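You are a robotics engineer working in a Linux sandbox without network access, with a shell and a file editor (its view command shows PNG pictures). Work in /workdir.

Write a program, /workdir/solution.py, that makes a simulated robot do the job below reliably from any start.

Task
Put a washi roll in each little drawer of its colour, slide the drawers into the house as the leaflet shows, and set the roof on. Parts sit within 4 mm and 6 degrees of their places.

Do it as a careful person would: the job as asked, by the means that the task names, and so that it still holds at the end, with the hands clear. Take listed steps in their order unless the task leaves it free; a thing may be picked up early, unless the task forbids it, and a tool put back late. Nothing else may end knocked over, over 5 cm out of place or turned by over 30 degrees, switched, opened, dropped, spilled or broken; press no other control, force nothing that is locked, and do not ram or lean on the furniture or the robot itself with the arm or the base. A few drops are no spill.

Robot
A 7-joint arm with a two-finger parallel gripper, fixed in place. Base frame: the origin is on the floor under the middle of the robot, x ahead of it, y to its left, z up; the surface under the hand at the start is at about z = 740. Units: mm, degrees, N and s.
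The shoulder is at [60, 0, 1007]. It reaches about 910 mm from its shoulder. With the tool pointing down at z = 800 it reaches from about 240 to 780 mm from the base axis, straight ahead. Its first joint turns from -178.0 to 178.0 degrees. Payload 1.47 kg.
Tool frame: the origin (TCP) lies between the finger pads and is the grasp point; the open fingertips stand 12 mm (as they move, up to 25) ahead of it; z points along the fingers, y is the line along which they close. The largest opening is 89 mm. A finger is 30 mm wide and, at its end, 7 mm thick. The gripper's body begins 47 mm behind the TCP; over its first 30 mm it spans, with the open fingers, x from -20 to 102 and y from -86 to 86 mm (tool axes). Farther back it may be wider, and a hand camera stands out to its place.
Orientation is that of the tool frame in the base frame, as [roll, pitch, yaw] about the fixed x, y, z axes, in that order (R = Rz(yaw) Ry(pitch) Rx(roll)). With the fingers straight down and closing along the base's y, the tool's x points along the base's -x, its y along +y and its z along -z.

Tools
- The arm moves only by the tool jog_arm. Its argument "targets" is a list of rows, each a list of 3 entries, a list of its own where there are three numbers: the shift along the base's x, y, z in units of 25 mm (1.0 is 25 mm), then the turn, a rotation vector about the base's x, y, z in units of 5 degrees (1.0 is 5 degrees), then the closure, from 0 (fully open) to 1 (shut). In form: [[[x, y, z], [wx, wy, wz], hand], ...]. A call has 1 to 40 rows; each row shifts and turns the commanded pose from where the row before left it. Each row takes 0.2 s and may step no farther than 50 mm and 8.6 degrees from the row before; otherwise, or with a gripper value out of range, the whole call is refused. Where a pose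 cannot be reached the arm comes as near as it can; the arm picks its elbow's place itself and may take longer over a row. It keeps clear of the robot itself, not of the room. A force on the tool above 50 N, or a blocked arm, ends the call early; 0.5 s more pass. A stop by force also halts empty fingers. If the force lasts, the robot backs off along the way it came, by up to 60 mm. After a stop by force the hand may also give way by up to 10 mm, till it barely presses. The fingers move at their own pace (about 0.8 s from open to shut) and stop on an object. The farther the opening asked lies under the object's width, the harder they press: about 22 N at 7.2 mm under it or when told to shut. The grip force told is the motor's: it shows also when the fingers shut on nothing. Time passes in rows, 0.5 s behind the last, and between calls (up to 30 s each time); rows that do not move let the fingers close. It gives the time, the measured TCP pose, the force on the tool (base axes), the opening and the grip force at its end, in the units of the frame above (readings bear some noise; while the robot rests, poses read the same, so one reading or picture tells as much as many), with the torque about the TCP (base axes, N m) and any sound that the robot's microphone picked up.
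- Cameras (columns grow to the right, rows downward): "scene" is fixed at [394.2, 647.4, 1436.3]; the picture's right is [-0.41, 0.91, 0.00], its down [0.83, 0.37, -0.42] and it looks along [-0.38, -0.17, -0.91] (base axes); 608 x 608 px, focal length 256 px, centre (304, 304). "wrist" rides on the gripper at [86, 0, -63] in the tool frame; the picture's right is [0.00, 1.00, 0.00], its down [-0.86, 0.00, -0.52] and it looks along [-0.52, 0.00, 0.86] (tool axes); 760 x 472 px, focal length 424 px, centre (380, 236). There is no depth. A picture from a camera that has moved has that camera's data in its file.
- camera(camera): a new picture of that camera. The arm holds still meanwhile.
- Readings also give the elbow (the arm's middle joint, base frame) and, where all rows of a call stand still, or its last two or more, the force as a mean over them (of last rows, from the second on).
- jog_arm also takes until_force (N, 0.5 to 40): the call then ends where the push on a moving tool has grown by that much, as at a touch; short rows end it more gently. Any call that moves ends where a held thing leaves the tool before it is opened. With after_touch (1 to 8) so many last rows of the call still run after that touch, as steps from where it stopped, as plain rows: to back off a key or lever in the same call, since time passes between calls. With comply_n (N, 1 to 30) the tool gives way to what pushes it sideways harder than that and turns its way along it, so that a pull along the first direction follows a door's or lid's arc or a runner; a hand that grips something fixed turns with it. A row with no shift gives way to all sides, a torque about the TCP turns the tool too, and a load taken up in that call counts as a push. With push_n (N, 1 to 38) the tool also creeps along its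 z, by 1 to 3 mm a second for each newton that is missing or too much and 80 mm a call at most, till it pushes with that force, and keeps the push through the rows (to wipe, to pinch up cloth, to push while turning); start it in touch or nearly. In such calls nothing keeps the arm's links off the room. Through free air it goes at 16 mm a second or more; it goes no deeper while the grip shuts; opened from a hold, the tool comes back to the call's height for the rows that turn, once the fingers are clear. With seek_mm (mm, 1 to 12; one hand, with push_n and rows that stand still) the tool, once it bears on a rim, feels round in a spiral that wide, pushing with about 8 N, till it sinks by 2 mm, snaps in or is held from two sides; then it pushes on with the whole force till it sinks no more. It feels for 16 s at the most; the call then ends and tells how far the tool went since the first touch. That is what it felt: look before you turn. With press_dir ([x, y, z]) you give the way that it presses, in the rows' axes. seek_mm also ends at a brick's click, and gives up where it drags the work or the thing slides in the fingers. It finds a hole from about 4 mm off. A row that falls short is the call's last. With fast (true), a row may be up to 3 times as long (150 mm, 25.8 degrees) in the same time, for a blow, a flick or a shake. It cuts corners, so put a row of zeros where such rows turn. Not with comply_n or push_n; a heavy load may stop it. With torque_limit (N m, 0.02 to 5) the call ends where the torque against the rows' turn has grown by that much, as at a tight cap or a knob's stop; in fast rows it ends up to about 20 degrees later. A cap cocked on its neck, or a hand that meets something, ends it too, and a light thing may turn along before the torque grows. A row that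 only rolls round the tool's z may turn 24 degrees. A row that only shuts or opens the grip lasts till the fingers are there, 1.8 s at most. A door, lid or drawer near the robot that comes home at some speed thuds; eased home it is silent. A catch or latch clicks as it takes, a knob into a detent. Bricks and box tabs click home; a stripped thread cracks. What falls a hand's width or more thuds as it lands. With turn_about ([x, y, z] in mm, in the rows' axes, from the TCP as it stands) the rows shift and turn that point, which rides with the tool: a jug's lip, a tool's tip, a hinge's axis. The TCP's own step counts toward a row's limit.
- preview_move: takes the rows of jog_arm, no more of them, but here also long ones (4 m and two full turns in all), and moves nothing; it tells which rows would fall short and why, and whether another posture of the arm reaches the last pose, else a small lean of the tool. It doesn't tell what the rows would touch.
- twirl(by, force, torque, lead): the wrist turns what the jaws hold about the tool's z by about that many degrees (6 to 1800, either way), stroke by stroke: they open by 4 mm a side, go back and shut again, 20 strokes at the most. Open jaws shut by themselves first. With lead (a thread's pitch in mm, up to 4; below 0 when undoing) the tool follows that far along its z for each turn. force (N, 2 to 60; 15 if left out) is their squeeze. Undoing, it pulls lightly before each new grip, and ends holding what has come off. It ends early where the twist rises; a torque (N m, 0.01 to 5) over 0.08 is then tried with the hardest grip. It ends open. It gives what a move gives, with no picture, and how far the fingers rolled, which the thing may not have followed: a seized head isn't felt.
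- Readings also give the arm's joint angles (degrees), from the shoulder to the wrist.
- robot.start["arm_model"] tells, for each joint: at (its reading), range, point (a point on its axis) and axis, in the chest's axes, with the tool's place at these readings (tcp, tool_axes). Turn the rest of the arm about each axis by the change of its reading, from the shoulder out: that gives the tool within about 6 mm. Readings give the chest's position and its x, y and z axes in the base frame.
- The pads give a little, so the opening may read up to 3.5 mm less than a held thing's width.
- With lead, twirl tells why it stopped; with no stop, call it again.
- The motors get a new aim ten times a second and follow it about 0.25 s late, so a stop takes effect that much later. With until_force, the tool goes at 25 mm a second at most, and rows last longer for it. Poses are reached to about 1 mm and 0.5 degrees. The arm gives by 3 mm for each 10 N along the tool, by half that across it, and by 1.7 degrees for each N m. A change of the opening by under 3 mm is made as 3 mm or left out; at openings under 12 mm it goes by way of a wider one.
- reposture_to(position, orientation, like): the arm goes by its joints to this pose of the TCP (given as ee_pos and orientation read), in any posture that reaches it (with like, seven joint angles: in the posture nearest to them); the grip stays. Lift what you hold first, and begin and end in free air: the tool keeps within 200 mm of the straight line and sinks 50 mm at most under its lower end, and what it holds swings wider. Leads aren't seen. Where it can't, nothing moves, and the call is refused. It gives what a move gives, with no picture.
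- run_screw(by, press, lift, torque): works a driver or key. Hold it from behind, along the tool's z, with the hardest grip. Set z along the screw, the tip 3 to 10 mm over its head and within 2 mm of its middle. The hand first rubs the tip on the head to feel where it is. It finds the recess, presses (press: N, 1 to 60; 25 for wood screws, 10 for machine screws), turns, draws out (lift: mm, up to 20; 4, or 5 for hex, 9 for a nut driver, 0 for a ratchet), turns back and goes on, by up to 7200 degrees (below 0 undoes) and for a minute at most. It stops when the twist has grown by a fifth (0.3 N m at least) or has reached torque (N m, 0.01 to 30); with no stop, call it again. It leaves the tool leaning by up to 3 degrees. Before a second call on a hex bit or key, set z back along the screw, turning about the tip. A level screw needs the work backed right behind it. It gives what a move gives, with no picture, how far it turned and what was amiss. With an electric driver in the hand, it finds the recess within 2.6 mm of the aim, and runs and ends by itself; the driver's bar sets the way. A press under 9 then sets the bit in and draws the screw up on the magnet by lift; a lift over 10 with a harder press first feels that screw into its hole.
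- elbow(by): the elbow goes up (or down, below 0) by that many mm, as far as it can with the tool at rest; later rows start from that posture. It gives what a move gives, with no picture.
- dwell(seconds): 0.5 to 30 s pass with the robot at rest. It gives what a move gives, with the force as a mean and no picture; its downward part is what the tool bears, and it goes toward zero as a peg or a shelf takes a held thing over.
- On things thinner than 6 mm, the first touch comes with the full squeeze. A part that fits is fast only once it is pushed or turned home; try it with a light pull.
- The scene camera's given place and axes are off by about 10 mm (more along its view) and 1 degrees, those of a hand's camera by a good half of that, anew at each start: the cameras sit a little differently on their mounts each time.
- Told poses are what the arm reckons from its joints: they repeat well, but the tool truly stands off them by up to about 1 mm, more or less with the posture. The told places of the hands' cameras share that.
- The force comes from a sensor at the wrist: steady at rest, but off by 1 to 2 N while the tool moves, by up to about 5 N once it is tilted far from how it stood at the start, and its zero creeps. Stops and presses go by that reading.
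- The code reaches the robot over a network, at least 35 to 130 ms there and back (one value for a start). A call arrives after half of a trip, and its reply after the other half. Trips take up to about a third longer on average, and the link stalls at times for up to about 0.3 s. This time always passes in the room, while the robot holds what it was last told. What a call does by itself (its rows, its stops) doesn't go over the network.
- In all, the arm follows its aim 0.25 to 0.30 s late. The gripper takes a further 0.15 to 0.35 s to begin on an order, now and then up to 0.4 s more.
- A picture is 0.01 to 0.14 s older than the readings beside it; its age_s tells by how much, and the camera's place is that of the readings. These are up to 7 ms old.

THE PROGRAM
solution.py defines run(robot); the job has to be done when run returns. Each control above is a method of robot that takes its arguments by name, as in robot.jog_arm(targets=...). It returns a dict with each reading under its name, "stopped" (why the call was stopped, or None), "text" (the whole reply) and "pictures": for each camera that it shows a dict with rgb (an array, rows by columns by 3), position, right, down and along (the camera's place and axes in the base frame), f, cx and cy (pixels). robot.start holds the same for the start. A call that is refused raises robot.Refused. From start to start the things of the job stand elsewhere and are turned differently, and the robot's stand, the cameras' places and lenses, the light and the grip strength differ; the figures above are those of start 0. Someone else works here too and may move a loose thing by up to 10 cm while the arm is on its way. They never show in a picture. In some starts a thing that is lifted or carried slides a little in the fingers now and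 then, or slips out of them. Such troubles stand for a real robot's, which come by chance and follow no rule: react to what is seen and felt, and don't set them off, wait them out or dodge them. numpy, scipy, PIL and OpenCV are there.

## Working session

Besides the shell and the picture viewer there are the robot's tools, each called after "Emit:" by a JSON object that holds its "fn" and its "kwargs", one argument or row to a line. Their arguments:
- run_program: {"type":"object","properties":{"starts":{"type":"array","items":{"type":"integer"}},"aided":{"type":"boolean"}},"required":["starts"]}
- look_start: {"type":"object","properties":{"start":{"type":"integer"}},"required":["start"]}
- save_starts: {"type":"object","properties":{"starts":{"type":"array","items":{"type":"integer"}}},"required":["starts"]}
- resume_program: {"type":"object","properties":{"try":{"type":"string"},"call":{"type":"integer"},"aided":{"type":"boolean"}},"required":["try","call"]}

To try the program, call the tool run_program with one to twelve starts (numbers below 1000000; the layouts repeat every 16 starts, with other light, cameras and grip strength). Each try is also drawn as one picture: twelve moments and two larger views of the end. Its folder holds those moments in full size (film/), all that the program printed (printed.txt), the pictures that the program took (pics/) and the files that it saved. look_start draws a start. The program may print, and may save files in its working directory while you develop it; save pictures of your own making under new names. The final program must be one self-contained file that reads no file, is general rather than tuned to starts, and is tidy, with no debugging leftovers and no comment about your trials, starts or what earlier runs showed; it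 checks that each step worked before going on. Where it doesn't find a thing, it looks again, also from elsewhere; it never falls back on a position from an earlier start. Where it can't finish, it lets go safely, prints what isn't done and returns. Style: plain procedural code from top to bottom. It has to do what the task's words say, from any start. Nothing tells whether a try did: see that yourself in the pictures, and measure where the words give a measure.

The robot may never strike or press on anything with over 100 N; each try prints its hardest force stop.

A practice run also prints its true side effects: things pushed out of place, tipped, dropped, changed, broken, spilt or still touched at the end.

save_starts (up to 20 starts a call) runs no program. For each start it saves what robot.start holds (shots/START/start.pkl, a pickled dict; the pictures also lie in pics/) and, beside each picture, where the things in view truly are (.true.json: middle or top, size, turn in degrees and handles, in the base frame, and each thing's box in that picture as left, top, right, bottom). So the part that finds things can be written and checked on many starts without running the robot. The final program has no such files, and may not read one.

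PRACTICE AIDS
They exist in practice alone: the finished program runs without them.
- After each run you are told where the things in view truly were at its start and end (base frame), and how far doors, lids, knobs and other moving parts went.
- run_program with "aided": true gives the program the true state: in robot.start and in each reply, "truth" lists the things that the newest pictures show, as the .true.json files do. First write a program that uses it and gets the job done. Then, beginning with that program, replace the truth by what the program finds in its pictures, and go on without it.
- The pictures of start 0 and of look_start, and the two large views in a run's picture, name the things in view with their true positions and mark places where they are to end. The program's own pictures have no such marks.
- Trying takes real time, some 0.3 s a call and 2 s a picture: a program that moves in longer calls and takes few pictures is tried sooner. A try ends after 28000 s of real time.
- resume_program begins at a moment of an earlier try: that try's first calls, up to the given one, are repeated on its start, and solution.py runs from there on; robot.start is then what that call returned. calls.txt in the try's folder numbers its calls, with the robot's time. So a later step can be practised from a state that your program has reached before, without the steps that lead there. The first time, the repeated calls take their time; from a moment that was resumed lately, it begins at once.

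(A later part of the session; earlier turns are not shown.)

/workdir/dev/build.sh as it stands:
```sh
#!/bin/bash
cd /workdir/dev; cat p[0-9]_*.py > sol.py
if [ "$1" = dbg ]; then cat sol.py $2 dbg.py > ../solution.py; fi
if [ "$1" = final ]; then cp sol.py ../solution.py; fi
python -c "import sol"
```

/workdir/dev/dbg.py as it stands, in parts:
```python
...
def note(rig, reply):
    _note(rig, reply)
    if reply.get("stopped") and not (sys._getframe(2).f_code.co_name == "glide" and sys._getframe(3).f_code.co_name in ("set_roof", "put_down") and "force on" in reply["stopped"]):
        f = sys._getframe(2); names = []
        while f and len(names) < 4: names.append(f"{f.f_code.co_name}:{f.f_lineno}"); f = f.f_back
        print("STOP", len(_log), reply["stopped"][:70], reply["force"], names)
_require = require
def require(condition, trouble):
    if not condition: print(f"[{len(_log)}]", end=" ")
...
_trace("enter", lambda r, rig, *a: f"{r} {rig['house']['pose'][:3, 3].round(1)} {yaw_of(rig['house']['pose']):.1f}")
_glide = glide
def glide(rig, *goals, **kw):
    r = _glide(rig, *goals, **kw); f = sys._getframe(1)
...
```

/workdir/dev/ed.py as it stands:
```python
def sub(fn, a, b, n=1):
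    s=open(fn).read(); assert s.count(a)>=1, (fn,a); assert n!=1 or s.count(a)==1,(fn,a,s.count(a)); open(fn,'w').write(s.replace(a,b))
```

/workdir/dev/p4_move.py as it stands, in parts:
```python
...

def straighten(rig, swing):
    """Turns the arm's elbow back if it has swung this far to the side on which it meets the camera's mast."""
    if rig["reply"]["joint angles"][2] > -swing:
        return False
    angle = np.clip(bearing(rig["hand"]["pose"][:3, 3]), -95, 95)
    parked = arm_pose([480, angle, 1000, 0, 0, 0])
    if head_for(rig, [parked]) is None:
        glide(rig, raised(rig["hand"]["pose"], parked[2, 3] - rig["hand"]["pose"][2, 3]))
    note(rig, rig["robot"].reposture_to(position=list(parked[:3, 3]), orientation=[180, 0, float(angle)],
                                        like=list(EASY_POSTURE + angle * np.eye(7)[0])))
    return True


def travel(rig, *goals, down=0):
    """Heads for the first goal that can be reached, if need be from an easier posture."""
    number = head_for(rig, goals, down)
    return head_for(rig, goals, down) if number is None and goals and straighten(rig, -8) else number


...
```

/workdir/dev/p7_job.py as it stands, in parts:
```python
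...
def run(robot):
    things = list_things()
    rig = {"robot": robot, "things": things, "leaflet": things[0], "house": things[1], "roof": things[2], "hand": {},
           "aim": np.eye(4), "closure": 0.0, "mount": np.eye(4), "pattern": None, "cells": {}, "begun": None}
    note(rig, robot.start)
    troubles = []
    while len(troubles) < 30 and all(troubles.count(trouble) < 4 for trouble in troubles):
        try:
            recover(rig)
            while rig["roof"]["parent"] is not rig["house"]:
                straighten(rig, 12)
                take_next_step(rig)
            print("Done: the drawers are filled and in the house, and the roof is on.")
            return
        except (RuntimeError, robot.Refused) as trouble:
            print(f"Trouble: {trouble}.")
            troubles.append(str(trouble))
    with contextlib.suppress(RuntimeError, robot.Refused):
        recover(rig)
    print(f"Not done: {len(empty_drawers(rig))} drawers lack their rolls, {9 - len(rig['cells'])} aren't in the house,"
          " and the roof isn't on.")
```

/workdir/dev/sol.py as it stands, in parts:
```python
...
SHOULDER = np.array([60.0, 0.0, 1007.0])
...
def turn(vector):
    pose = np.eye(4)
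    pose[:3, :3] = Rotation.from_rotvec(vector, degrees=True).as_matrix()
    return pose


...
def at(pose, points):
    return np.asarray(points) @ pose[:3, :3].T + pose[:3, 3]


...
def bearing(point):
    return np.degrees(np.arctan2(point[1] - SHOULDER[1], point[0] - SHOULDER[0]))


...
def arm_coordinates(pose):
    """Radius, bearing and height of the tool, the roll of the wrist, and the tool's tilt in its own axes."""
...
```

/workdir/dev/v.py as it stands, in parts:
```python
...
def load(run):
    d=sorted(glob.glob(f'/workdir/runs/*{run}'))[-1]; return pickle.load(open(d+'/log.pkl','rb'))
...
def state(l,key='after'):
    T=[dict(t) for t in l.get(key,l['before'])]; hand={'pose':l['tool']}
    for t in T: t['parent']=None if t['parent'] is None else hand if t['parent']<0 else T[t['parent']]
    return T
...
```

Emit:
{"fn": "run_program", "kwargs": {
  "starts": [49,54]
}}

```text
start 49: the program ran to its end; ended at 1104 s after 696 calls; force stops 0; side effects: none; picture: runs/023_start49/film.png
truly, at the start (base frame, mm): drawer house middle [147.0, 558.0, 789.0], turned -45.0 degrees; teal matchbox tray middle [-143.0, 422.0, 757.0], turned 178.0 degrees; yellow matchbox tray middle [10.0, 494.0, 757.0], turned -65.0 degrees; pink matchbox tray middle [-92.0, 601.0, 757.0], turned 43.0 degrees; yellow matchbox tray middle [-85.0, 427.0, 757.0], turned 1.0 degrees; yellow washi roll middle [615.0, 439.0, 753.0], turned -171.0 degrees; pink matchbox tray middle [-178.0, 593.0, 757.0], turned -86.0 degrees; pink washi roll middle [342.0, 361.0, 753.0], turned 167.0 degrees; teal matchbox tray middle [-9.0, 658.0, 757.0], turned 93.0 degrees; teal washi roll middle [613.0, 536.0, 753.0], turned 37.0 degrees; pink matchbox tray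 middle [-79.0, 504.0, 757.0], turned 9.0 degrees; pink washi roll middle [568.0, 345.0, 751.0], turned 161.0 degrees; teal matchbox tray middle [3.0, 383.0, 757.0], turned -42.0 degrees; teal washi roll middle [486.0, 359.0, 753.0], turned 111.0 degrees; yellow matchbox tray middle [-159.0, 503.0, 757.0], turned 114.0 degrees; yellow washi roll middle [624.0, 369.0, 753.0], turned 157.0 degrees
truly, at the end (base frame, mm): drawer house middle [155.0, 569.0, 789.0], turned -45.0 degrees; teal matchbox tray middle [150.0, 565.0, 815.0], turned -45.0 degrees; yellow matchbox tray middle [150.0, 565.0, 765.0], turned -45.0 degrees; pink matchbox tray middle [150.0, 564.0, 790.0], turned -45.0 degrees; yellow matchbox tray middle [182.0, 532.0, 815.0], turned -45.0 degrees; pink matchbox tray middle [117.0, 595.0, 815.0], turned -44.0 degrees; teal matchbox tray middle [181.0, 532.0, 790.0], turned -45.0 degrees; pink matchbox tray middle [182.0, 532.0, 765.0], turned -45.0 degrees; pink washi roll middle [120.0, 597.0, 814.0], turned -78.0 degrees; teal matchbox tray middle [116.0, 595.0, 765.0], turned -44.0 degrees; yellow matchbox tray middle [118.0, 595.0, 790.0], turned -45.0 degrees; card roof middle [156.0, 569.0, 856.0], turned 135.0 degrees; drawer house parts board middle [-106.0, 522.0, 743.0], turned 1.0 degrees; drawer house leaflet middle [180.0, 798.0, 873.0], turned 0.0 degrees
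[57] Trouble: the arm was stopped on its way.
STOP 58 stopped in row 7: the force on the tool changed by as much as was aske [0.2, 0.0, 0.3] ['glide:731', 'glide:1527', 'put_down:1125', 'g:1518']
[138] Trouble: something is in the way.
STOP 142 stopped in row 7: the force on the tool changed by as much as was aske [-0.4, 0.0, 0.6] ['glide:731', 'glide:1527', 'put_down:1125', 'g:1518']
STOP 165 stopped in row 9: the force on the tool changed by as much as was aske [-0.1, -0.1, 0.6] ['glide:731', 'glide:1527', 'set_roof:1418', 'g:1518']
Done: the drawers are filled and in the house, and the roof is on.
pictures 166 clock 1103.5 real 837

start 54: the program ran to its end; ended at 1023 s after 599 calls; force stops 0; side effects: none; picture: runs/023_start54/film.png
truly, at the start (base frame, mm): drawer house middle [167.0, 455.0, 789.0], turned -126.0 degrees; teal matchbox tray middle [-198.0, 323.0, 757.0], turned 113.0 degrees; teal washi roll middle [330.0, 290.0, 752.0], turned 56.0 degrees; yellow matchbox tray middle [-72.0, 447.0, 757.0], turned 0.0 degrees; yellow washi roll middle [406.0, 288.0, 752.0], turned -153.0 degrees; pink matchbox tray middle [-153.0, 542.0, 757.0], turned 0.0 degrees; pink washi roll middle [263.0, 362.0, 753.0], turned 128.0 degrees; yellow matchbox tray middle [-317.0, 322.0, 756.0], turned 113.0 degrees; yellow washi roll middle [491.0, 487.0, 753.0], turned -15.0 degrees; pink matchbox tray middle [-233.0, 542.0, 757.0], turned 0.0 degrees; pink washi roll middle [364.0, 384.0, 753.0], turned -125.0 degrees; teal matchbox tray middle [-79.0, 593.0, 757.0], turned 20.0 degrees; teal washi roll middle [260.0, 479.0, 751.0], turned 80.0 degrees; pink matchbox tray middle [-161.0, 460.0, 757.0], turned -66.0 degrees; pink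 washi roll middle [459.0, 406.0, 753.0], turned -177.0 degrees; teal matchbox tray middle [-52.0, 321.0, 757.0], turned -130.0 degrees
truly, at the end (base frame, mm): drawer house middle [173.0, 448.0, 789.0], turned -125.0 degrees; teal matchbox tray middle [167.0, 452.0, 815.0], turned -125.0 degrees; yellow matchbox tray middle [167.0, 453.0, 765.0], turned -125.0 degrees; pink matchbox tray middle [140.0, 416.0, 765.0], turned -126.0 degrees; yellow matchbox tray middle [141.0, 415.0, 815.0], turned -125.0 degrees; pink matchbox tray middle [193.0, 489.0, 815.0], turned -125.0 degrees; teal matchbox tray middle [192.0, 490.0, 765.0], turned -125.0 degrees; pink matchbox tray middle [166.0, 453.0, 790.0], turned -125.0 degrees; teal matchbox tray middle [141.0, 416.0, 790.0], turned -125.0 degrees; yellow matchbox tray middle [192.0, 490.0, 790.0], turned -125.0 degrees; card roof middle [172.0, 448.0, 856.0], turned -125.0 degrees; drawer house leaflet middle [88.0, 795.0, 873.0], turned 12.0 degrees; drawer house parts board middle [-172.0, 447.0, 743.0], turned 0.0 degrees; drawer house parts board middle [408.0, 443.0, 743.0], turned -1.0 degrees
[49] Trouble: the pink roll slipped out of the fingers.
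STOP 153 stopped in row 9: the force on the tool changed by as much as was aske [-0.6, -0.5, -0.4] ['glide:731', 'glide:1527', 'set_roof:1418', 'g:1518']
Done: the drawers are filled and in the house, and the roof is on.
pictures 154 clock 1023.2 real 762
```

View /workdir/runs/023_start49/film.png

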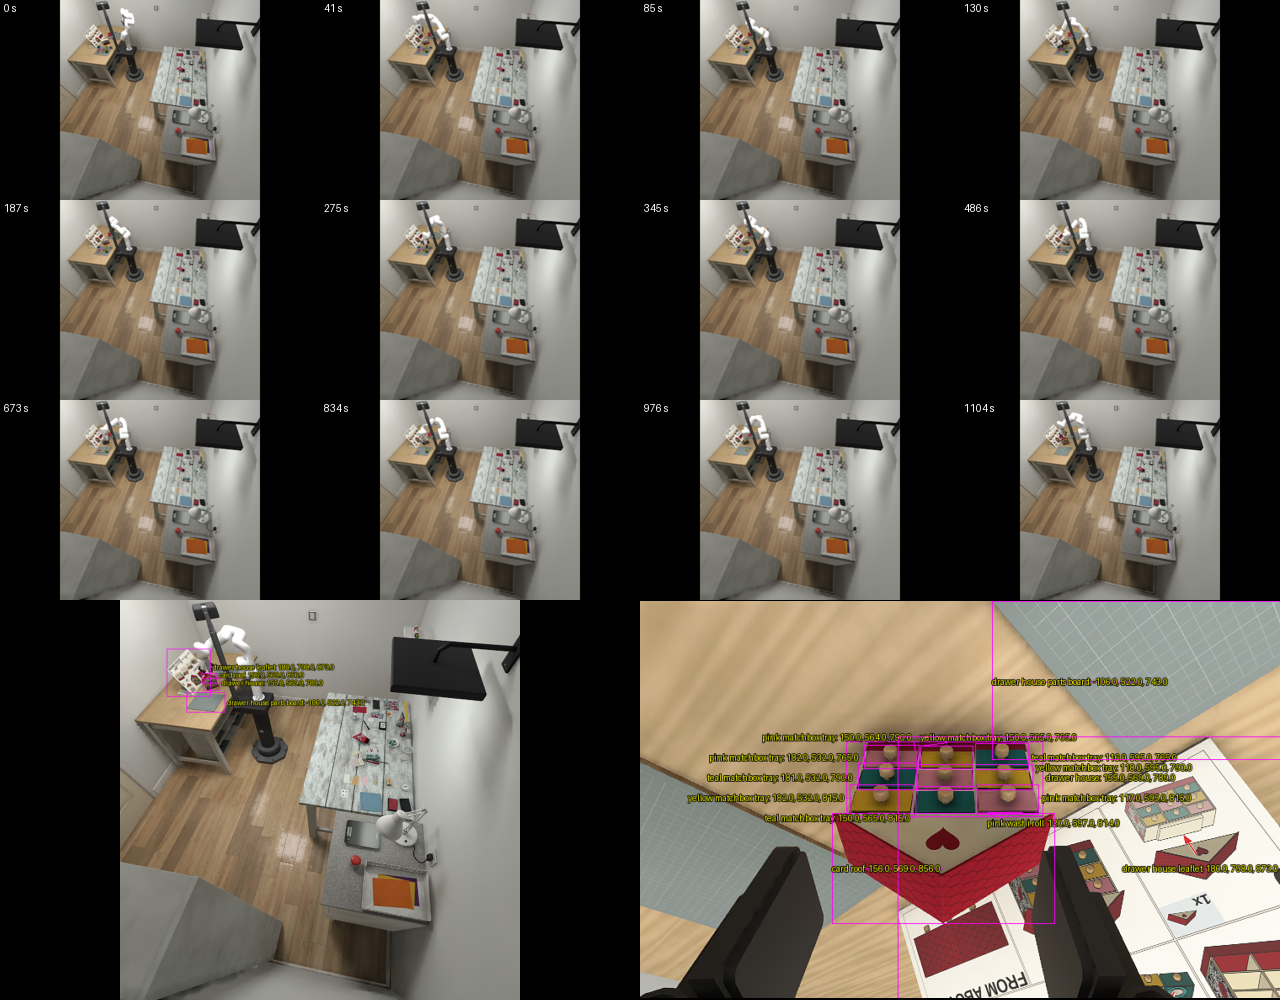

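```bash
cd /workdir/dev; cp -r /workdir/dev/p*.py /tmp/ ; mkdir -p old3; cp p*.py dbg.py old3/; ls ../runs/023_start49 ../runs/023_start49/film; grep -v "^   " ../runs/023_start49/trace.txt | grep -v house_stands | cut -c1-100; cat ../runs/023_start49/previews.txt | wc -l
```

```text
../runs/023_start49:
calls.txt
film
film.png
log.pkl
pics
previews.txt
printed.txt
solution.py
trace.txt

../runs/023_start49/film:
00_0s.png
01_41s.png
02_85s.png
03_130s.png
04_187s.png
05_275s.png
06_345s.png
07_486s.png
08_673s.png
09_834s.png
10_976s.png
11_1104s.png
0-0 straighten [ 20.   1.  -2. 110.   0.  69.  -0.]
18-23 fill teal [-0.4  0.   2.4]
24-29 fill pink [-0.3  0.   2.1]
30-35 fill pink [-0.3  0.1  2.3]
36-41 fill yellow [-0.4  0.6  2.4]
42-47 fill teal [ 0.7 -0.5  2.4]
48-53 fill yellow [0.2 0.6 2.4]
57-59 put_down teal roll
60-65 fill teal [-0.5  1.5  2.5]
66-71 fill pink [ 0.6 -1.2  2.3]
72-77 fill yellow [-0.2  0.1  2.4]
82-83 enter True [146.8 558.7 740. ] -45.4
77-83 slide_in yellow (0, 1)
84-84 stands_out (0, 1) 31.5
85-85 stands_out (0, 1) 2.5
86-86 stands_out (0, 1) 0.0
91-92 enter True [148.2 561.5 739.6] -45.7
86-92 slide_in teal (0, 0)
93-93 stands_out (0, 0) 31.0
94-94 stands_out (0, 0) 1.5
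99-100 enter True [149.6 562.9 739.9] -46.2
94-100 slide_in pink (0, 2)
101-101 stands_out (0, 2) 32.0
102-102 stands_out (0, 2) 3.0
103-103 stands_out (0, 2) 0.5
108-109 enter True [151.  565.4 740.2] -44.5
103-109 slide_in teal (1, 2)
110-110 stands_out (1, 2) 31.0
111-111 stands_out (1, 2) 0.0
116-117 enter True [151.8 566.6 740. ] -44.2
111-117 slide_in pink (1, 1)
118-118 stands_out (1, 1) 30.5
119-119 stands_out (1, 1) -0.5
124-124 enter False [151.8 567.1 739.6] -44.3
126-127 enter True [152.4 567.2 739.6] -44.6
119-127 slide_in yellow (1, 0)
128-128 stands_out (1, 0) 30.5
129-129 stands_out (1, 0) 0.5
134-135 enter True [152.6 567.4 739.7] -44.7
129-135 slide_in pink (2, 0)
136-136 stands_out (2, 0) 31.0
137-137 stands_out (2, 0) 2.0
141-143 put_down teal drawer
148-149 enter True [153.  568.2 739.7] -45.3
143-149 slide_in teal (2, 1)
150-150 stands_out (2, 1) 29.0
151-151 stands_out (2, 1) -0.5
156-157 enter True [153.3 568.9 739.7] -45.1
151-157 slide_in yellow (2, 2)
158-158 stands_out (2, 2) 31.0
159-159 stands_out (2, 2) 0.5
160-160 stands_out (0, 1) 0.0
160-160 stands_out (0, 0) 1.0
160-160 stands_out (0, 2) 0.0
160-160 stands_out (1, 2) 0.0
160-160 stands_out (1, 1) 0.0
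160-160 stands_out (1, 0) 0.5
160-160 stands_out (2, 0) 1.5
160-160 stands_out (2, 1) -1.0
160-160 stands_out (2, 2) 0.5
160-166 set_roof [ 0.5 -0.5 89.5]
44
```

```bash
cd /workdir/dev; cat > r1.py <<'EOF'
from v import *
for run in sys.argv[1:]:
    L=load(run); out={}
    for i,l in enumerate(L):
        if 'after' not in l: continue
        T=state(l)
        for k,t in enumerate(T):
            if t['kind']=='roll' and t['parent'] is not None and t['parent'].get('kind')=='drawer' and t['seen'] and t['parent']['seen' ]|(t['parent']['parent'] is not None):
                out.setdefault(k,[]).append((i,t['seat'][:2,3]))
    for k,v in out.items(): print(run,k,v[0][0],v[0][1],v[-1][0],v[-1][1], 'max',round(max(norm(s) for _,s in v),1))
EOF
python r1.py 023_start49 023_start54; python v.py 023_start49 list 54-59;  python v.py 023_start49 list 136-143; grep -n "^5[4-8] " ../runs/023_start49/previews.txt | cut -c1-420 | head -8; cut -d' ' -f1 ../runs/023_start49/previews.txt | uniq -c | tr '\n' ';'; cut -d' ' -f1 ../runs/023_start54/previews.txt | uniq -c | tr '\n' ';'; head -5 ../runs/023_start49/calls.txt
```

```text
023_start49 14 22 [-0.4  0. ] 87 [-0.4 -0.3] max 0.8
023_start49 19 28 [-0.3  0. ] 95 [-0.2 -0. ] max 1.1
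023_start49 18 34 [-0.3  0.1] 112 [-0.3 -0.2] max 1.0
023_start49 16 40 [-0.4  0.6] 78 [-0.3  0.3] max 0.7
023_start49 12 46 [ 0.7 -0.5] 104 [ 0.5 -0.9] max 1.0
023_start49 17 52 [0.2 0.6] 152 [0.3 0.2] max 2.1
023_start49 13 64 [-0.5  1.5] 144 [-0.3  0.4] max 1.9
023_start49 20 70 [ 0.6 -1.2] 130 [ 0.7 -1.1] max 1.3
023_start49 15 76 [-0.2  0.1] 120 [-0.4 -0.2] max 1.1
023_start54 14 20 [-0.5  0. ] 100 [-0.4 -0.3] max 0.5
023_start54 20 26 [-0.5  0.5] 108 [-0.2  0.9] max 0.9
023_start54 17 32 [-0.1  0.7] 75 [-0.   0.3] max 1.3
023_start54 13 38 [1.5 0. ] 84 [ 1.6 -0.4] max 1.7
023_start54 18 44 [-0.4  0.3] 92 [-0.2  0.2] max 0.6
023_start54 19 55 [-0.2  0.2] 124 [-0.   0.2] max 0.9
023_start54 16 61 [ 0.7 -0.1] 116 [ 0.7 -0.5] max 0.9
023_start54 12 67 [ 0.3 -0.4] 132 [ 0.2 -0.9] max 0.9
023_start54 15 73 [1.4 0.4] 140 [1.4 0.1] max 1.5
54 296.8 look:867<pick:1080<fill:1166<g:1518 [766  44 843  -1   0  24] o 44.1 f [-0.1, 0.2, 0.0]
55 299.6 look:867<pick:1080<fill:1166<g:1518 [766  44 808  -1   0  23] o 44.1 f [0.0, 0.3, 0.0]
56 306.3 check_hold:1050<pick:1092<fill:1166<g:1518 [767  44 816  -1   0  24] o 29.6 f [0.1, 0.2, 0.0]
57 327.4 look:867<put_down:1122<g:1518<recover:1439 [603  58 818 -46  -1  24] o 29.6 f [0.1, -0.1, -0.2]
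58 333.9 look:867<put_down:1128<g:1518<recover:1439 [604  58 829 -46  -1  24] o 38.9 f [0.3, 0.1, -0.1]
59 338.3 look:867<look_at:946<take_next_step:1452 [ 529   81 1023    0    0   30] o 38.9 f [0.3, 0.2, 0.0]
136 908.8 look:867<house_stands:1250<g:1518<face_cell:1334 [ 544   89  919 -136    0  -12] o 0.0 f [0.1, 0.4, 0.0]
137 914.4 look:867<pick:1080<slide_in:1305<g:1518 [ 426  109  842 -163    0  -14] o 46.4 f [-0.3, 0.1, 0.2]
138 923.8 look:867<pick:1080<make_room:1144<stow_next:1376 [475 118 842 -60  -1   0] o 64.5 f [0.1, -0.1, -0.1]
139 926.6 look:867<pick:1080<make_room:1144<stow_next:1376 [475 118 808 -60   0   0] o 64.5 f [-0.1, 0.0, 0.1]
140 933.2 check_hold:1050<pick:1092<make_room:1144<stow_next:1376 [476 118 815 -60   0   0] o 49.1 f [-0.2, 0.0, -0.2]
141 937.6 look:867<put_down:1122<g:1518<make_room:1146 [553 105 818   0   0   0] o 49.1 f [0.0, 0.0, -0.2]
142 944.1 look:867<put_down:1128<g:1518<make_room:1146 [554 105 827   0   0   0] o 54.8 f [0.0, 0.2, -0.2]
143 950.8 look:867<pick:1080<slide_in:1305<g:1518 [531 102 843  87   0 -15] o 54.8 f [-0.2, -0.2, -0.1]
     44 63;1 0.1 s preview_move
2 5.3 s jog_arm
3 7.3 s reposture_to
4 7.3 s preview_move
5 9.2 s jog_armcut: ../runs/023_start54/previews.txt: No such file or directory
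```

```bash
cd /workdir/dev; cut -c1-330 ../runs/023_start49/previews.txt | sed -n '1,2p;13p;25p;44p'; python - <<'EOF'
from ed import sub
sub('dbg.py','''_glide = glide
''','''_pass = pass_through
def pass_through(rig, poses, **kw):
    j = rig["reply"]["joint angles"]; r = _pass(rig, poses, **kw)
    if not r and not rig["reply"]["stopped"]:
        open("trace.txt", "a").write(f"{len(_log)} SHORT {sys._getframe(1).f_code.co_name} {j} {arm_coordinates(poses[0]).round()} -> {arm_coordinates(poses[-1]).round()} at {arm_coordinates(rig['hand']['pose']).round()} {rig['reply']['joint angles']} {rig['reply']['text'][:330]!r}\\n")
    return r
_glide = glide
''')
sub('dbg.py','''(sys._getframe(2).f_code.co_name == "glide" and sys._getframe(3).f_code.co_name in ("set_roof", "put_down") and "force on" in reply["stopped"])''','''(sys._getframe(3).f_code.co_name == "glide" and sys._getframe(5).f_code.co_name in ("set_roof", "put_down") and "force on" in reply["stopped"])''')
sub('dbg.py','f = sys._getframe(2); names = []\n        while f and len(names) < 4: names.append(f"{f.f_code.co_name}:{f.f_lineno}"); f = f.f_back\n        print("STOP", len(_log), reply["stopped"][:70], reply["force"], names)','f = sys._getframe(2); names = []\n        while f and len(names) < 2:\n            if f.f_code.co_name not in ("glide", "g", "pass_through"): names.append(f"{f.f_code.co_name}:{f.f_lineno}")\n            f = f.f_back\n        print("STOP", len(_log), reply["stopped"][15:50], reply["force"], *names)')
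EOF
./build.sh dbg
```

```text
63 [607.  58. 817.  -0.   0.  -0.] [-87.7, -45.4, 135.3, 90.6, 35.7, 59.1, -21.0] -> [464. 116. 835. -42.   0.  -0.] n=32 would fall short: row 29, 30 (row 29: the arm would meet the robot's body; short by 18.0 mm and 3.0 degrees; another posture of the arm reaches the last pose)
63 [607.  58. 817.  -0.   0.  -0.] [-87.7, -45.4, 135.3, 90.6, 35.7, 59.1, -21.0] -> [464. 116. 835. -42.   0.  -0.] n=33 would fall short: row 30, 31 (row 30: the arm would meet the robot's body; short by 21.0 mm and 3.0 degrees; another posture of the arm reaches the last pose)
63 [607.  58. 817.  -0.   0.  -0.] [-87.7, -45.4, 135.3, 90.6, 35.7, 59.1, -21.0] -> [464. 116. 835. -62.   0.  -0.] n=32 would fall short: row 29, 30, 32 (row 29: the arm would meet the robot's body; short by 9.0 mm and 2.0 degrees; another posture of the arm reaches the last pose)
63 [607.  58. 817.  -0.   0.  -0.] [-87.7, -45.4, 135.3, 90.6, 35.7, 59.1, -21.0] -> [465. 116. 835. -82.   0.  -0.] n=38 would fall short: row 32, 33, 36, 37, 38 (row 32: the arm would meet the robot's body; short by 9.0 mm and 2.0 degrees; another posture of the arm reaches the last pose)
63 [607.  58. 817.  -0.   0.  -0.] [-87.7, -45.4, 135.3, 90.6, 35.7, 59.1, -21.0] -> [465. 116. 835.  98.  -0.   0.] n=21 would fall short: row 17, 21 (row 17: the arm would meet the robot's body; short by 30.0 mm and 3.0 degrees; another posture of the arm reaches the last pose)
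```

```bash
cd /workdir/dev; python - <<'EOF'
from ed import sub
sub('p4_move.py','''def straighten(rig, swing):
    """Turns the arm's elbow back if it has swung this far to the side on which it meets the camera's mast."""
    if rig["reply"]["joint angles"][2] > -swing:
        return False
    angle = np.clip(bearing(rig["hand"]["pose"][:3, 3]), -95, 95)
''','''def straighten(rig, limit):
    """Takes the arm to an easy posture if its shoulder has flipped over, or if its elbow has swung
    more than so many mm to the left, where it meets the camera's mast."""
    angle = bearing(rig["hand"]["pose"][:3, 3])
    left = at(turn(-angle * Z), rig["reply"]["elbow"] - SHOULDER)[1]
    if left < limit and abs(rig["reply"]["joint angles"][2]) < 100:
        return False
    angle = np.clip(angle, -95, 95)
''')
sub('p4_move.py','straighten(rig, -8)','straighten(rig, -30)')
sub('p7_job.py','straighten(rig, 12)','straighten(rig, 50)')
EOF
./build.sh dbg
```

```text
(no output)
```

Emit:
{"fn": "run_program", "kwargs": {
  "starts": [64,66,67,68,69,71,72,73]
}}

```text
start 64: the program ran to its end; ended at 1057 s after 635 calls; force stops 0; side effects: none; picture: runs/024_start64/film.png
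truly, at the start (base frame, mm): drawer house middle [172.0, 600.0, 789.0], turned -29.0 degrees; teal matchbox tray middle [-209.0, 467.0, 757.0], turned 111.0 degrees; teal washi roll middle [477.0, 493.0, 753.0], turned 105.0 degrees; yellow matchbox tray middle [-4.0, 496.0, 757.0], turned 176.0 degrees; yellow washi roll middle [432.0, 406.0, 751.0], turned 91.0 degrees; pink matchbox tray middle [-96.0, 646.0, 757.0], turned -1.0 degrees; pink washi roll middle [530.0, 625.0, 753.0], turned -95.0 degrees; yellow matchbox tray middle [-248.0, 543.0, 757.0], turned 79.0 degrees; yellow washi roll middle [368.0, 595.0, 753.0], turned 124.0 degrees; pink matchbox tray middle [-176.0, 647.0, 757.0], turned -1.0 degrees; pink washi roll middle [563.0, 441.0, 753.0], turned -111.0 degrees; teal matchbox tray middle [-118.0, 448.0, 757.0], turned -83.0 degrees; teal washi roll middle [539.0, 492.0, 753.0], turned -170.0 degrees; pink matchbox tray middle [-98.0, 551.0, 757.0], turned -1.0 degrees; pink washi roll middle [495.0, 403.0, 751.0], turned -106.0 degrees; teal matchbox tray middle [-16.0, 403.0, 757.0], turned 107.0 degrees
truly, at the end (base frame, mm): drawer house middle [183.0, 621.0, 789.0], turned -27.0 degrees; teal matchbox tray middle [179.0, 614.0, 815.0], turned -27.0 degrees; yellow matchbox tray middle [180.0, 615.0, 765.0], turned -27.0 degrees; pink matchbox tray middle [180.0, 614.0, 790.0], turned -27.0 degrees; yellow matchbox tray middle [139.0, 634.0, 790.0], turned -26.0 degrees; pink matchbox tray middle [140.0, 635.0, 815.0], turned -27.0 degrees; teal matchbox tray middle [219.0, 593.0, 790.0], turned -28.0 degrees; teal washi roll middle [182.0, 618.0, 814.0], turned 121.0 degrees; pink matchbox tray middle [220.0, 593.0, 765.0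], turned -27.0 degrees; teal matchbox tray middle [139.0, 634.0, 765.0], turned -26.0 degrees; yellow matchbox tray middle [220.0, 595.0, 815.0], turned -27.0 degrees; card roof middle [183.0, 621.0, 856.0], turned 153.0 degrees; drawer house parts board middle [-118.0, 551.0, 743.0], turned -1.0 degrees; drawer house parts board middle [438.0, 565.0, 743.0], turned -2.0 degrees; drawer house leaflet middle [192.0, 878.0, 873.0], turned 0.0 degrees
[47] Trouble: the pink roll isn't where it was.
[121] Trouble: something is in the way.
Done: the drawers are filled and in the house, and the roof is on.
pictures 160 clock 1056.9 real 834

start 66: the program ran to its end; ended at 1052 s after 626 calls; force stops 0; side effects: none; picture: runs/024_start66/film.png
truly, at the start (base frame, mm): drawer house middle [163.0, 504.0, 789.0], turned -112.0 degrees; teal matchbox tray middle [-215.0, 390.0, 757.0], turned -29.0 degrees; teal washi roll middle [360.0, 386.0, 752.0], turned 33.0 degrees; yellow matchbox tray middle [51.0, 496.0, 757.0], turned 117.0 degrees; yellow washi roll middle [422.0, 553.0, 753.0], turned 89.0 degrees; pink matchbox tray middle [-71.0, 600.0, 757.0], turned 0.0 degrees; pink washi roll middle [540.0, 532.0, 753.0], turned -5.0 degrees; yellow matchbox tray middle [-80.0, 361.0, 757.0], turned -95.0 degrees; yellow washi roll middle [628.0, 585.0, 753.0], turned 121.0 degrees; pink matchbox tray middle [-151.0, 600.0, 757.0], turned 0.0 degrees; pink washi roll middle [629.0, 366.0, 753.0], turned 49.0 degrees; teal matchbox tray middle [-225.0, 513.0, 757.0], turned 80.0 degrees; teal washi roll middle [488.0, 425.0, 753.0], turned 8.0 degrees; pink matchbox tray middle [-71.0, 505.0, 757.0], turned 0.0 degrees; pink washi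 roll middle [386.0, 463.0, 753.0], turned -31.0 degrees; teal matchbox tray middle [1.0, 393.0, 757.0], turned -152.0 degrees
truly, at the end (base frame, mm): drawer house middle [181.0, 500.0, 789.0], turned -106.0 degrees; teal matchbox tray middle [174.0, 502.0, 815.0], turned -107.0 degrees; teal washi roll middle [179.0, 501.0, 814.0], turned 23.0 degrees; yellow matchbox tray middle [161.0, 458.0, 815.0], turned -107.0 degrees; yellow washi roll middle [166.0, 458.0, 814.0], turned -100.0 degrees; pink matchbox tray middle [174.0, 502.0, 790.0], turned -106.0 degrees; yellow matchbox tray middle [174.0, 502.0, 765.0], turned -107.0 degrees; pink matchbox tray middle [188.0, 545.0, 815.0], turned -107.0 degrees; teal matchbox tray middle [162.0, 458.0, 790.0], turned -106.0 degrees; pink matchbox tray middle [161.0, 458.0, 765.0], turned -107.0 degrees; teal matchbox tray middle [187.0, 544.0, 765.0], turned -106.0 degrees; yellow matchbox tray middle [186.0, 545.0, 790.0], turned -106.0 degrees; card roof middle [181.0, 499.0, 856.0], turned 74.0 degrees; drawer house parts board middle [-91.0, 506.0, 743.0], turned 0.0 degrees; drawer house leaflet middle [174.0, 796.0, 873.0], turned 0.0 degrees
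[19] Trouble: something is in the way.
[22] Trouble: the yellow roll isn't where it was.
Done: the drawers are filled and in the house, and the roof is on.
pictures 161 clock 1051.7 real 835

start 67: the program ran to its end; ended at 1524 s after 1971 calls; force stops 0; side effects: none; picture: runs/024_start67/film.png
truly, at the start (base frame, mm): drawer house middle [110.0, 574.0, 789.0], turned -78.0 degrees; teal matchbox tray middle [-247.0, 415.0, 757.0], turned -45.0 degrees; teal washi roll middle [319.0, 417.0, 753.0], turned 90.0 degrees; yellow matchbox tray middle [-27.0, 602.0, 757.0], turned 72.0 degrees; yellow washi roll middle [311.0, 549.0, 751.0], turned -143.0 degrees; pink matchbox tray middle [-126.0, 636.0, 757.0], turned -94.0 degrees; pink washi roll middle [587.0, 615.0, 753.0], turned 117.0 degrees; yellow matchbox tray middle [-156.0, 452.0, 757.0], turned 164.0 degrees; yellow washi roll middle [377.0, 410.0, 753.0], turned -124.0 degrees; pink matchbox tray middle [-225.0, 639.0, 757.0], turned -35.0 degrees; pink washi roll middle [568.0, 485.0, 753.0], turned 9.0 degrees; teal matchbox tray middle [6.0, 699.0, 756.0], turned 134.0 degrees; teal washi roll middle [337.0, 614.0, 753.0], turned 93.0 degrees; pink matchbox tray middle [-116.0, 564.0, 757.0], turned 1.0 degrees; pink washi roll middle [587.0, 424.0, 753.0], turned -77.0 degrees; teal matchbox tray middle [-35.0, 415.0, 757.0], turned 75.0 degrees
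truly, at the end (base frame, mm): drawer house middle [156.0, 590.0, 789.0], turned -70.0 degrees; teal matchbox tray middle [165.0, 546.0, 790.0], turned -70.0 degrees; yellow matchbox tray middle [134.0, 629.0, 790.0], turned -69.0 degrees; pink matchbox tray middle [150.0, 587.0, 790.0], turned -70.0 degrees; yellow matchbox tray middle [150.0, 588.0, 765.0], turned -70.0 degrees; pink matchbox tray middle [133.0, 630.0, 815.0], turned -69.0 degrees; teal matchbox tray middle [149.0, 588.0, 815.0], turned -70.0 degrees; pink matchbox tray middle [165.0, 545.0, 765.0], turned -70.0 degrees; teal matchbox tray middle [133.0, 630.0, 765.0], turned -69.0 degrees; yellow matchbox tray middle [165.0, 545.0, 815.0], turned -70.0 degrees; card roof middle [157.0, 590.0, 856.0], turned -69.0 degrees; drawer house parts board middle [-136.0, 564.0, 743.0], turned 1.0 degrees; drawer house leaflet middle [167.0, 885.0, 873.0], turned 4.0 degrees
[37] Trouble: the yellow drawer can't be reached with its roll.
[43] Trouble: the yellow drawer can't be reached with its roll.
[53] Trouble: something is in the way.
Done: the drawers are filled and in the house, and the roof is on.
pictures 180 clock 1523.9 real 2244

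start 68: the program ran to its end; ended at 1315 s after 750 calls; force stops 0; side effects: none; picture: runs/024_start68/film.png
truly, at the start (base frame, mm): drawer house middle [473.0, -234.0, 789.0], turned 36.0 degrees; teal matchbox tray middle [250.0, 111.0, 757.0], turned -66.0 degrees; teal washi roll middle [337.0, -341.0, 751.0], turned -162.0 degrees; yellow matchbox tray middle [405.0, -29.0, 757.0], turned -77.0 degrees; yellow washi roll middle [289.0, -640.0, 751.0], turned 152.0 degrees; pink matchbox tray middle [495.0, 70.0, 757.0], turned -89.0 degrees; pink washi roll middle [305.0, -578.0, 753.0], turned 53.0 degrees; yellow matchbox tray middle [266.0, 224.0, 757.0], turned 70.0 degrees; yellow washi roll middle [440.0, -588.0, 753.0], turned 102.0 degrees; pink matchbox tray middle [495.0, 150.0, 757.0], turned -89.0 degrees; pink washi roll middle [418.0, -638.0, 753.0], turned 157.0 degrees; teal matchbox tray middle [520.0, 213.0, 757.0], turned -87.0 degrees; teal washi roll middle [424.0, -490.0, 753.0], turned -80.0 degrees; pink matchbox tray middle [375.0, 50.0, 757.0], turned -24.0 degrees; pink washi roll middle [357.0, -524.0, 753.0], turned -148.0 degrees; teal matchbox tray middle [504.0, -33.0, 757.0], turned -7.0 degrees
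truly, at the end (base frame, mm): drawer house middle [454.0, -211.0, 789.0], turned 40.0 degrees; teal matchbox tray middle [494.0, -188.0, 790.0], turned 40.0 degrees; yellow matchbox tray middle [460.0, -216.0, 765.0], turned 40.0 degrees; pink matchbox tray middle [494.0, -188.0, 765.0], turned 40.0 degrees; yellow matchbox tray middle [493.0, -186.0, 815.0], turned 40.0 degrees; pink matchbox tray middle [425.0, -245.0, 815.0], turned 40.0 degrees; teal matchbox tray middle [459.0, -217.0, 815.0], turned 40.0 degrees; pink matchbox tray middle [459.0, -217.0, 790.0], turned 40.0 degrees; teal matchbox tray middle [426.0, -247.0, 765.0], turned 41.0 degrees; yellow matchbox tray middle [425.0, -245.0, 790.0], turned 41.0 degrees; card roof middle [458.0, -27.0, 772.0], turned 176.0 degrees; drawer house parts board middle [401.0, 89.0, 743.0], turned -89.0 degrees; drawer house leaflet middle [741.0, -211.0, 873.0], turned -86.0 degrees
[26] Trouble: something is in the way.
[157] Trouble: the roof doesn't come to sit on the house.
[165] Trouble: the roof doesn't come to sit on the house.
[173] Trouble: the roof doesn't come to sit on the house.
[181] Trouble: the roof doesn't come to sit on the house.
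Not done: 0 drawers lack their rolls, 0 aren't in the house, and the roof isn't on.
pictures 183 clock 1315.1 real 1097

start 69: the program ran to its end; ended at 1069 s after 617 calls; force stops 0; side effects: none; picture: runs/024_start69/film.png
truly, at the start (base frame, mm): drawer house middle [430.0, -242.0, 789.0], turned 73.0 degrees; teal matchbox tray middle [427.0, -2.0, 757.0], turned -22.0 degrees; teal washi roll middle [258.0, -381.0, 751.0], turned 140.0 degrees; yellow matchbox tray middle [431.0, 245.0, 755.0], turned -171.0 degrees; yellow washi roll middle [422.0, -537.0, 753.0], turned -169.0 degrees; pink matchbox tray middle [492.0, 74.0, 757.0], turned -90.0 degrees; pink washi roll middle [442.0, -631.0, 753.0], turned 162.0 degrees; yellow matchbox tray middle [260.0, 107.0, 757.0], turned -124.0 degrees; yellow washi roll middle [250.0, -445.0, 751.0], turned 127.0 degrees; pink matchbox tray middle [492.0, 154.0, 757.0], turned -90.0 degrees; pink washi roll middle [245.0, -603.0, 753.0], turned 66.0 degrees; teal matchbox tray middle [534.0, -12.0, 757.0], turned -84.0 degrees; teal washi roll middle [378.0, -357.0, 753.0], turned 167.0 degrees; pink matchbox tray middle [397.0, 74.0, 757.0], turned -90.0 degrees; pink washi roll middle [343.0, -466.0, 753.0], turned 18.0 degrees; teal matchbox tray middle [312.0, -35.0, 757.0], turned -40.0 degrees
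truly, at the end (base frame, mm): drawer house middle [395.0, -241.0, 789.0], turned 84.0 degrees; teal matchbox tray middle [407.0, -198.0, 790.0], turned 84.0 degrees; yellow matchbox tray middle [407.0, -197.0, 815.0], turned 84.0 degrees; pink matchbox tray middle [407.0, -197.0, 765.0], turned 84.0 degrees; yellow matchbox tray middle [397.0, -287.0, 790.0], turned 84.0 degrees; pink matchbox tray middle [397.0, -287.0, 815.0], turned 84.0 degrees; teal matchbox tray middle [397.0, -287.0, 765.0], turned 85.0 degrees; pink matchbox tray middle [402.0, -242.0, 790.0], turned 84.0 degrees; teal matchbox tray middle [402.0, -242.0, 815.0], turned 84.0 degrees; yellow matchbox tray middle [403.0, -242.0, 765.0], turned 84.0 degrees; card roof middle [395.0, -241.0, 856.0], turned 84.0 degrees; drawer house leaflet middle [736.0, -166.0, 873.0], turned -84.0 degrees; drawer house parts board middle [404.0, -499.0, 743.0], turned -96.0 degrees; drawer house parts board middle [398.0, 94.0, 743.0], turned -90.0 degrees
[24] Trouble: the teal roll isn't where it was.
Done: the drawers are filled and in the house, and the roof is on.
pictures 153 clock 1069.2 real 853

start 71: the program ran to its end; ended at 1016 s after 600 calls; force stops 0; side effects: none; picture: runs/024_start71/film.png
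truly, at the start (base frame, mm): drawer house middle [158.0, 562.0, 789.0], turned -141.0 degrees; teal washi roll middle [506.0, 365.0, 753.0], turned 37.0 degrees; yellow matchbox tray middle [35.0, 500.0, 757.0], turned -139.0 degrees; yellow washi roll middle [543.0, 437.0, 753.0], turned 28.0 degrees; pink matchbox tray middle [-71.0, 587.0, 757.0], turned 0.0 degrees; pink washi roll middle [418.0, 455.0, 753.0], turned 26.0 degrees; yellow matchbox tray middle [-37.0, 406.0, 757.0], turned -14.0 degrees; yellow washi roll middle [390.0, 512.0, 753.0], turned 38.0 degrees; pink matchbox tray middle [-151.0, 587.0, 757.0], turned 0.0 degrees; pink washi roll middle [565.0, 384.0, 753.0], turned 6.0 degrees; teal matchbox tray middle [-236.0, 551.0, 756.0], turned 108.0 degrees; teal washi roll middle [453.0, 377.0, 753.0], turned -77.0 degrees; pink matchbox tray middle [-72.0, 492.0, 757.0], turned 0.0 degrees; pink washi roll middle [591.0, 587.0, 753.0], turned 15.0 degrees; teal matchbox tray middle [51.0, 398.0, 757.0], turned -53.0 degrees; teal washi roll middle [635.0, 528.0, 753.0], turned -162.0 degrees
truly, at the end (base frame, mm): drawer house middle [169.0, 551.0, 789.0], turned -144.0 degrees; teal matchbox tray middle [164.0, 557.0, 815.0], turned -144.0 degrees; teal washi roll middle [166.0, 554.0, 814.0], turned -11.0 degrees; yellow matchbox tray middle [165.0, 557.0, 765.0], turned -144.0 degrees; pink matchbox tray middle [128.0, 531.0, 765.0], turned -145.0 degrees; yellow matchbox tray middle [201.0, 584.0, 790.0], turned -144.0 degrees; pink matchbox tray middle [202.0, 582.0, 815.0], turned -144.0 degrees; teal matchbox tray middle [128.0, 530.0, 790.0], turned -144.0 degrees; pink matchbox tray middle [164.0, 556.0, 790.0], turned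 -144.0 degrees; teal matchbox tray middle [201.0, 583.0, 765.0], turned -144.0 degrees; yellow matchbox tray middle [128.0, 529.0, 815.0], turned -144.0 degrees; card roof middle [168.0, 550.0, 856.0], turned 36.0 degrees; drawer house leaflet middle [193.0, 846.0, 873.0], turned -1.0 degrees; drawer house parts board middle [-92.0, 492.0, 743.0], turned 0.0 degrees
Done: the drawers are filled and in the house, and the roof is on.
pictures 150 clock 1016.4 real 808

start 72: the program ran to its end; ended at 1119 s after 633 calls; force stops 0; side effects: none; picture: runs/024_start72/film.png
truly, at the start (base frame, mm): drawer house middle [211.0, 481.0, 789.0], turned 122.0 degrees; teal matchbox tray middle [-243.0, 299.0, 757.0], turned -131.0 degrees; teal washi roll middle [339.0, 357.0, 753.0], turned 146.0 degrees; yellow matchbox tray middle [1.0, 459.0, 756.0], turned 162.0 degrees; yellow washi roll middle [301.0, 408.0, 753.0], turned 6.0 degrees; pink matchbox tray middle [-124.0, 536.0, 757.0], turned 1.0 degrees; pink washi roll middle [470.0, 494.0, 753.0], turned -7.0 degrees; yellow matchbox tray middle [-270.0, 395.0, 757.0], turned 157.0 degrees; yellow washi roll middle [546.0, 310.0, 753.0], turned 146.0 degrees; pink matchbox tray middle [-229.0, 543.0, 757.0], turned -63.0 degrees; pink washi roll middle [553.0, 476.0, 753.0], turned -84.0 degrees; teal matchbox tray middle [-5.0, 362.0, 757.0], turned 164.0 degrees; teal washi roll middle [305.0, 520.0, 753.0], turned -139.0 degrees; pink matchbox tray middle [-123.0, 441.0, 757.0], turned 1.0 degrees; pink washi roll middle [451.0, 434.0, 753.0], turned 95.0 degrees; teal matchbox tray middle [-85.0, 343.0, 757.0], turned -45.0 degrees
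truly, at the end (base frame, mm): drawer house middle [184.0, 456.0, 789.0], turned 137.0 degrees; teal matchbox tray middle [189.0, 461.0, 815.0], turned 137.0 degrees; teal washi roll middle [220.0, 428.0, 763.0], turned 146.0 degrees; yellow matchbox tray middle [190.0, 463.0, 765.0], turned 137.0 degrees; pink matchbox tray middle [156.0, 493.0, 765.0], turned 137.0 degrees; yellow matchbox tray middle [156.0, 493.0, 815.0], turned 137.0 degrees; yellow washi roll middle [154.0, 489.0, 814.0], turned -139.0 degrees; pink matchbox tray middle [221.0, 430.0, 815.0], turned 137.0 degrees; teal matchbox tray middle [223.0, 432.0, 765.0], turned 138.0 degrees; pink matchbox tray middle [189.0, 462.0, 790.0], turned 137.0 degrees; teal matchbox tray middle [156.0, 492.0, 790.0], turned 137.0 degrees; yellow matchbox tray middle [222.0, 431.0, 790.0], turned 137.0 degrees; card roof middle [184.0, 456.0, 856.0], turned -43.0 degrees; drawer house parts board middle [440.0, 448.0, 743.0], turned 0.0 degrees; drawer house leaflet middle [132.0, 780.0, 873.0], turned 5.0 degrees
[122] Trouble: the pink drawer slipped out of the fingers.
Done: the drawers are filled and in the house, and the roof is on.
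pictures 155 clock 1118.4 real 925

start 73: the program ran to its end; ended at 1172 s after 689 calls; force stops 0; side effects: none; picture: runs/024_start73/film.png
truly, at the start (base frame, mm): drawer house middle [133.0, 562.0, 789.0], turned -8.0 degrees; teal washi roll middle [511.0, 463.0, 753.0], turned -108.0 degrees; yellow matchbox tray middle [-58.0, 586.0, 757.0], turned 35.0 degrees; yellow washi roll middle [276.0, 363.0, 753.0], turned -38.0 degrees; pink matchbox tray middle [-166.0, 590.0, 757.0], turned 9.0 degrees; pink washi roll middle [529.0, 355.0, 753.0], turned -112.0 degrees; yellow washi roll middle [271.0, 468.0, 753.0], turned 136.0 degrees; pink washi roll middle [358.0, 460.0, 753.0], turned 5.0 degrees; teal matchbox tray middle [-48.0, 381.0, 757.0], turned 74.0 degrees; teal washi roll middle [326.0, 369.0, 753.0], turned 90.0 degrees; pink washi roll middle [445.0, 426.0, 753.0], turned -52.0 degrees; teal matchbox tray middle [-289.0, 356.0, 757.0], turned -81.0 degrees; teal washi roll middle [340.0, 514.0, 753.0], turned 171.0 degrees; yellow washi roll middle [379.0, 346.0, 753.0], turned 41.0 degrees; card roof middle [341.0, 618.0, 772.0], turned 176.0 degrees; drawer house parts board middle [414.0, 471.0, 743.0], turned 0.0 degrees
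truly, at the end (base frame, mm): drawer house middle [141.0, 607.0, 789.0], turned -7.0 degrees; teal matchbox tray middle [185.0, 594.0, 790.0], turned -7.0 degrees; yellow matchbox tray middle [140.0, 600.0, 765.0], turned -7.0 degrees; pink matchbox tray middle [140.0, 600.0, 790.0], turned -7.0 degrees; yellow matchbox tray middle [184.0, 595.0, 815.0], turned -7.0 degrees; pink matchbox tray middle [95.0, 605.0, 815.0], turned -7.0 degrees; teal matchbox tray middle [95.0, 606.0, 765.0], turned -6.0 degrees; pink matchbox tray middle [185.0, 594.0, 765.0], turned -7.0 degrees; teal matchbox tray middle [139.0, 600.0, 815.0], turned -7.0 degrees; yellow matchbox tray middle [95.0, 606.0, 790.0], turned -6.0 degrees; card roof middle [140.0, 608.0, 856.0], turned -7.0 degrees; drawer house leaflet middle [120.0, 820.0, 873.0], turned 7.0 degrees; drawer house parts board middle [414.0, 471.0, 743.0], turned 0.0 degrees; drawer house parts board middle [-170.0, 494.0, 743.0], turned 9.0 degrees
[16] Trouble: something is in the way.
[44] Trouble: the yellow roll slipped out of the fingers.
Done: the drawers are filled and in the house, and the roof is on.
pictures 167 clock 1172.2 real 1001
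```

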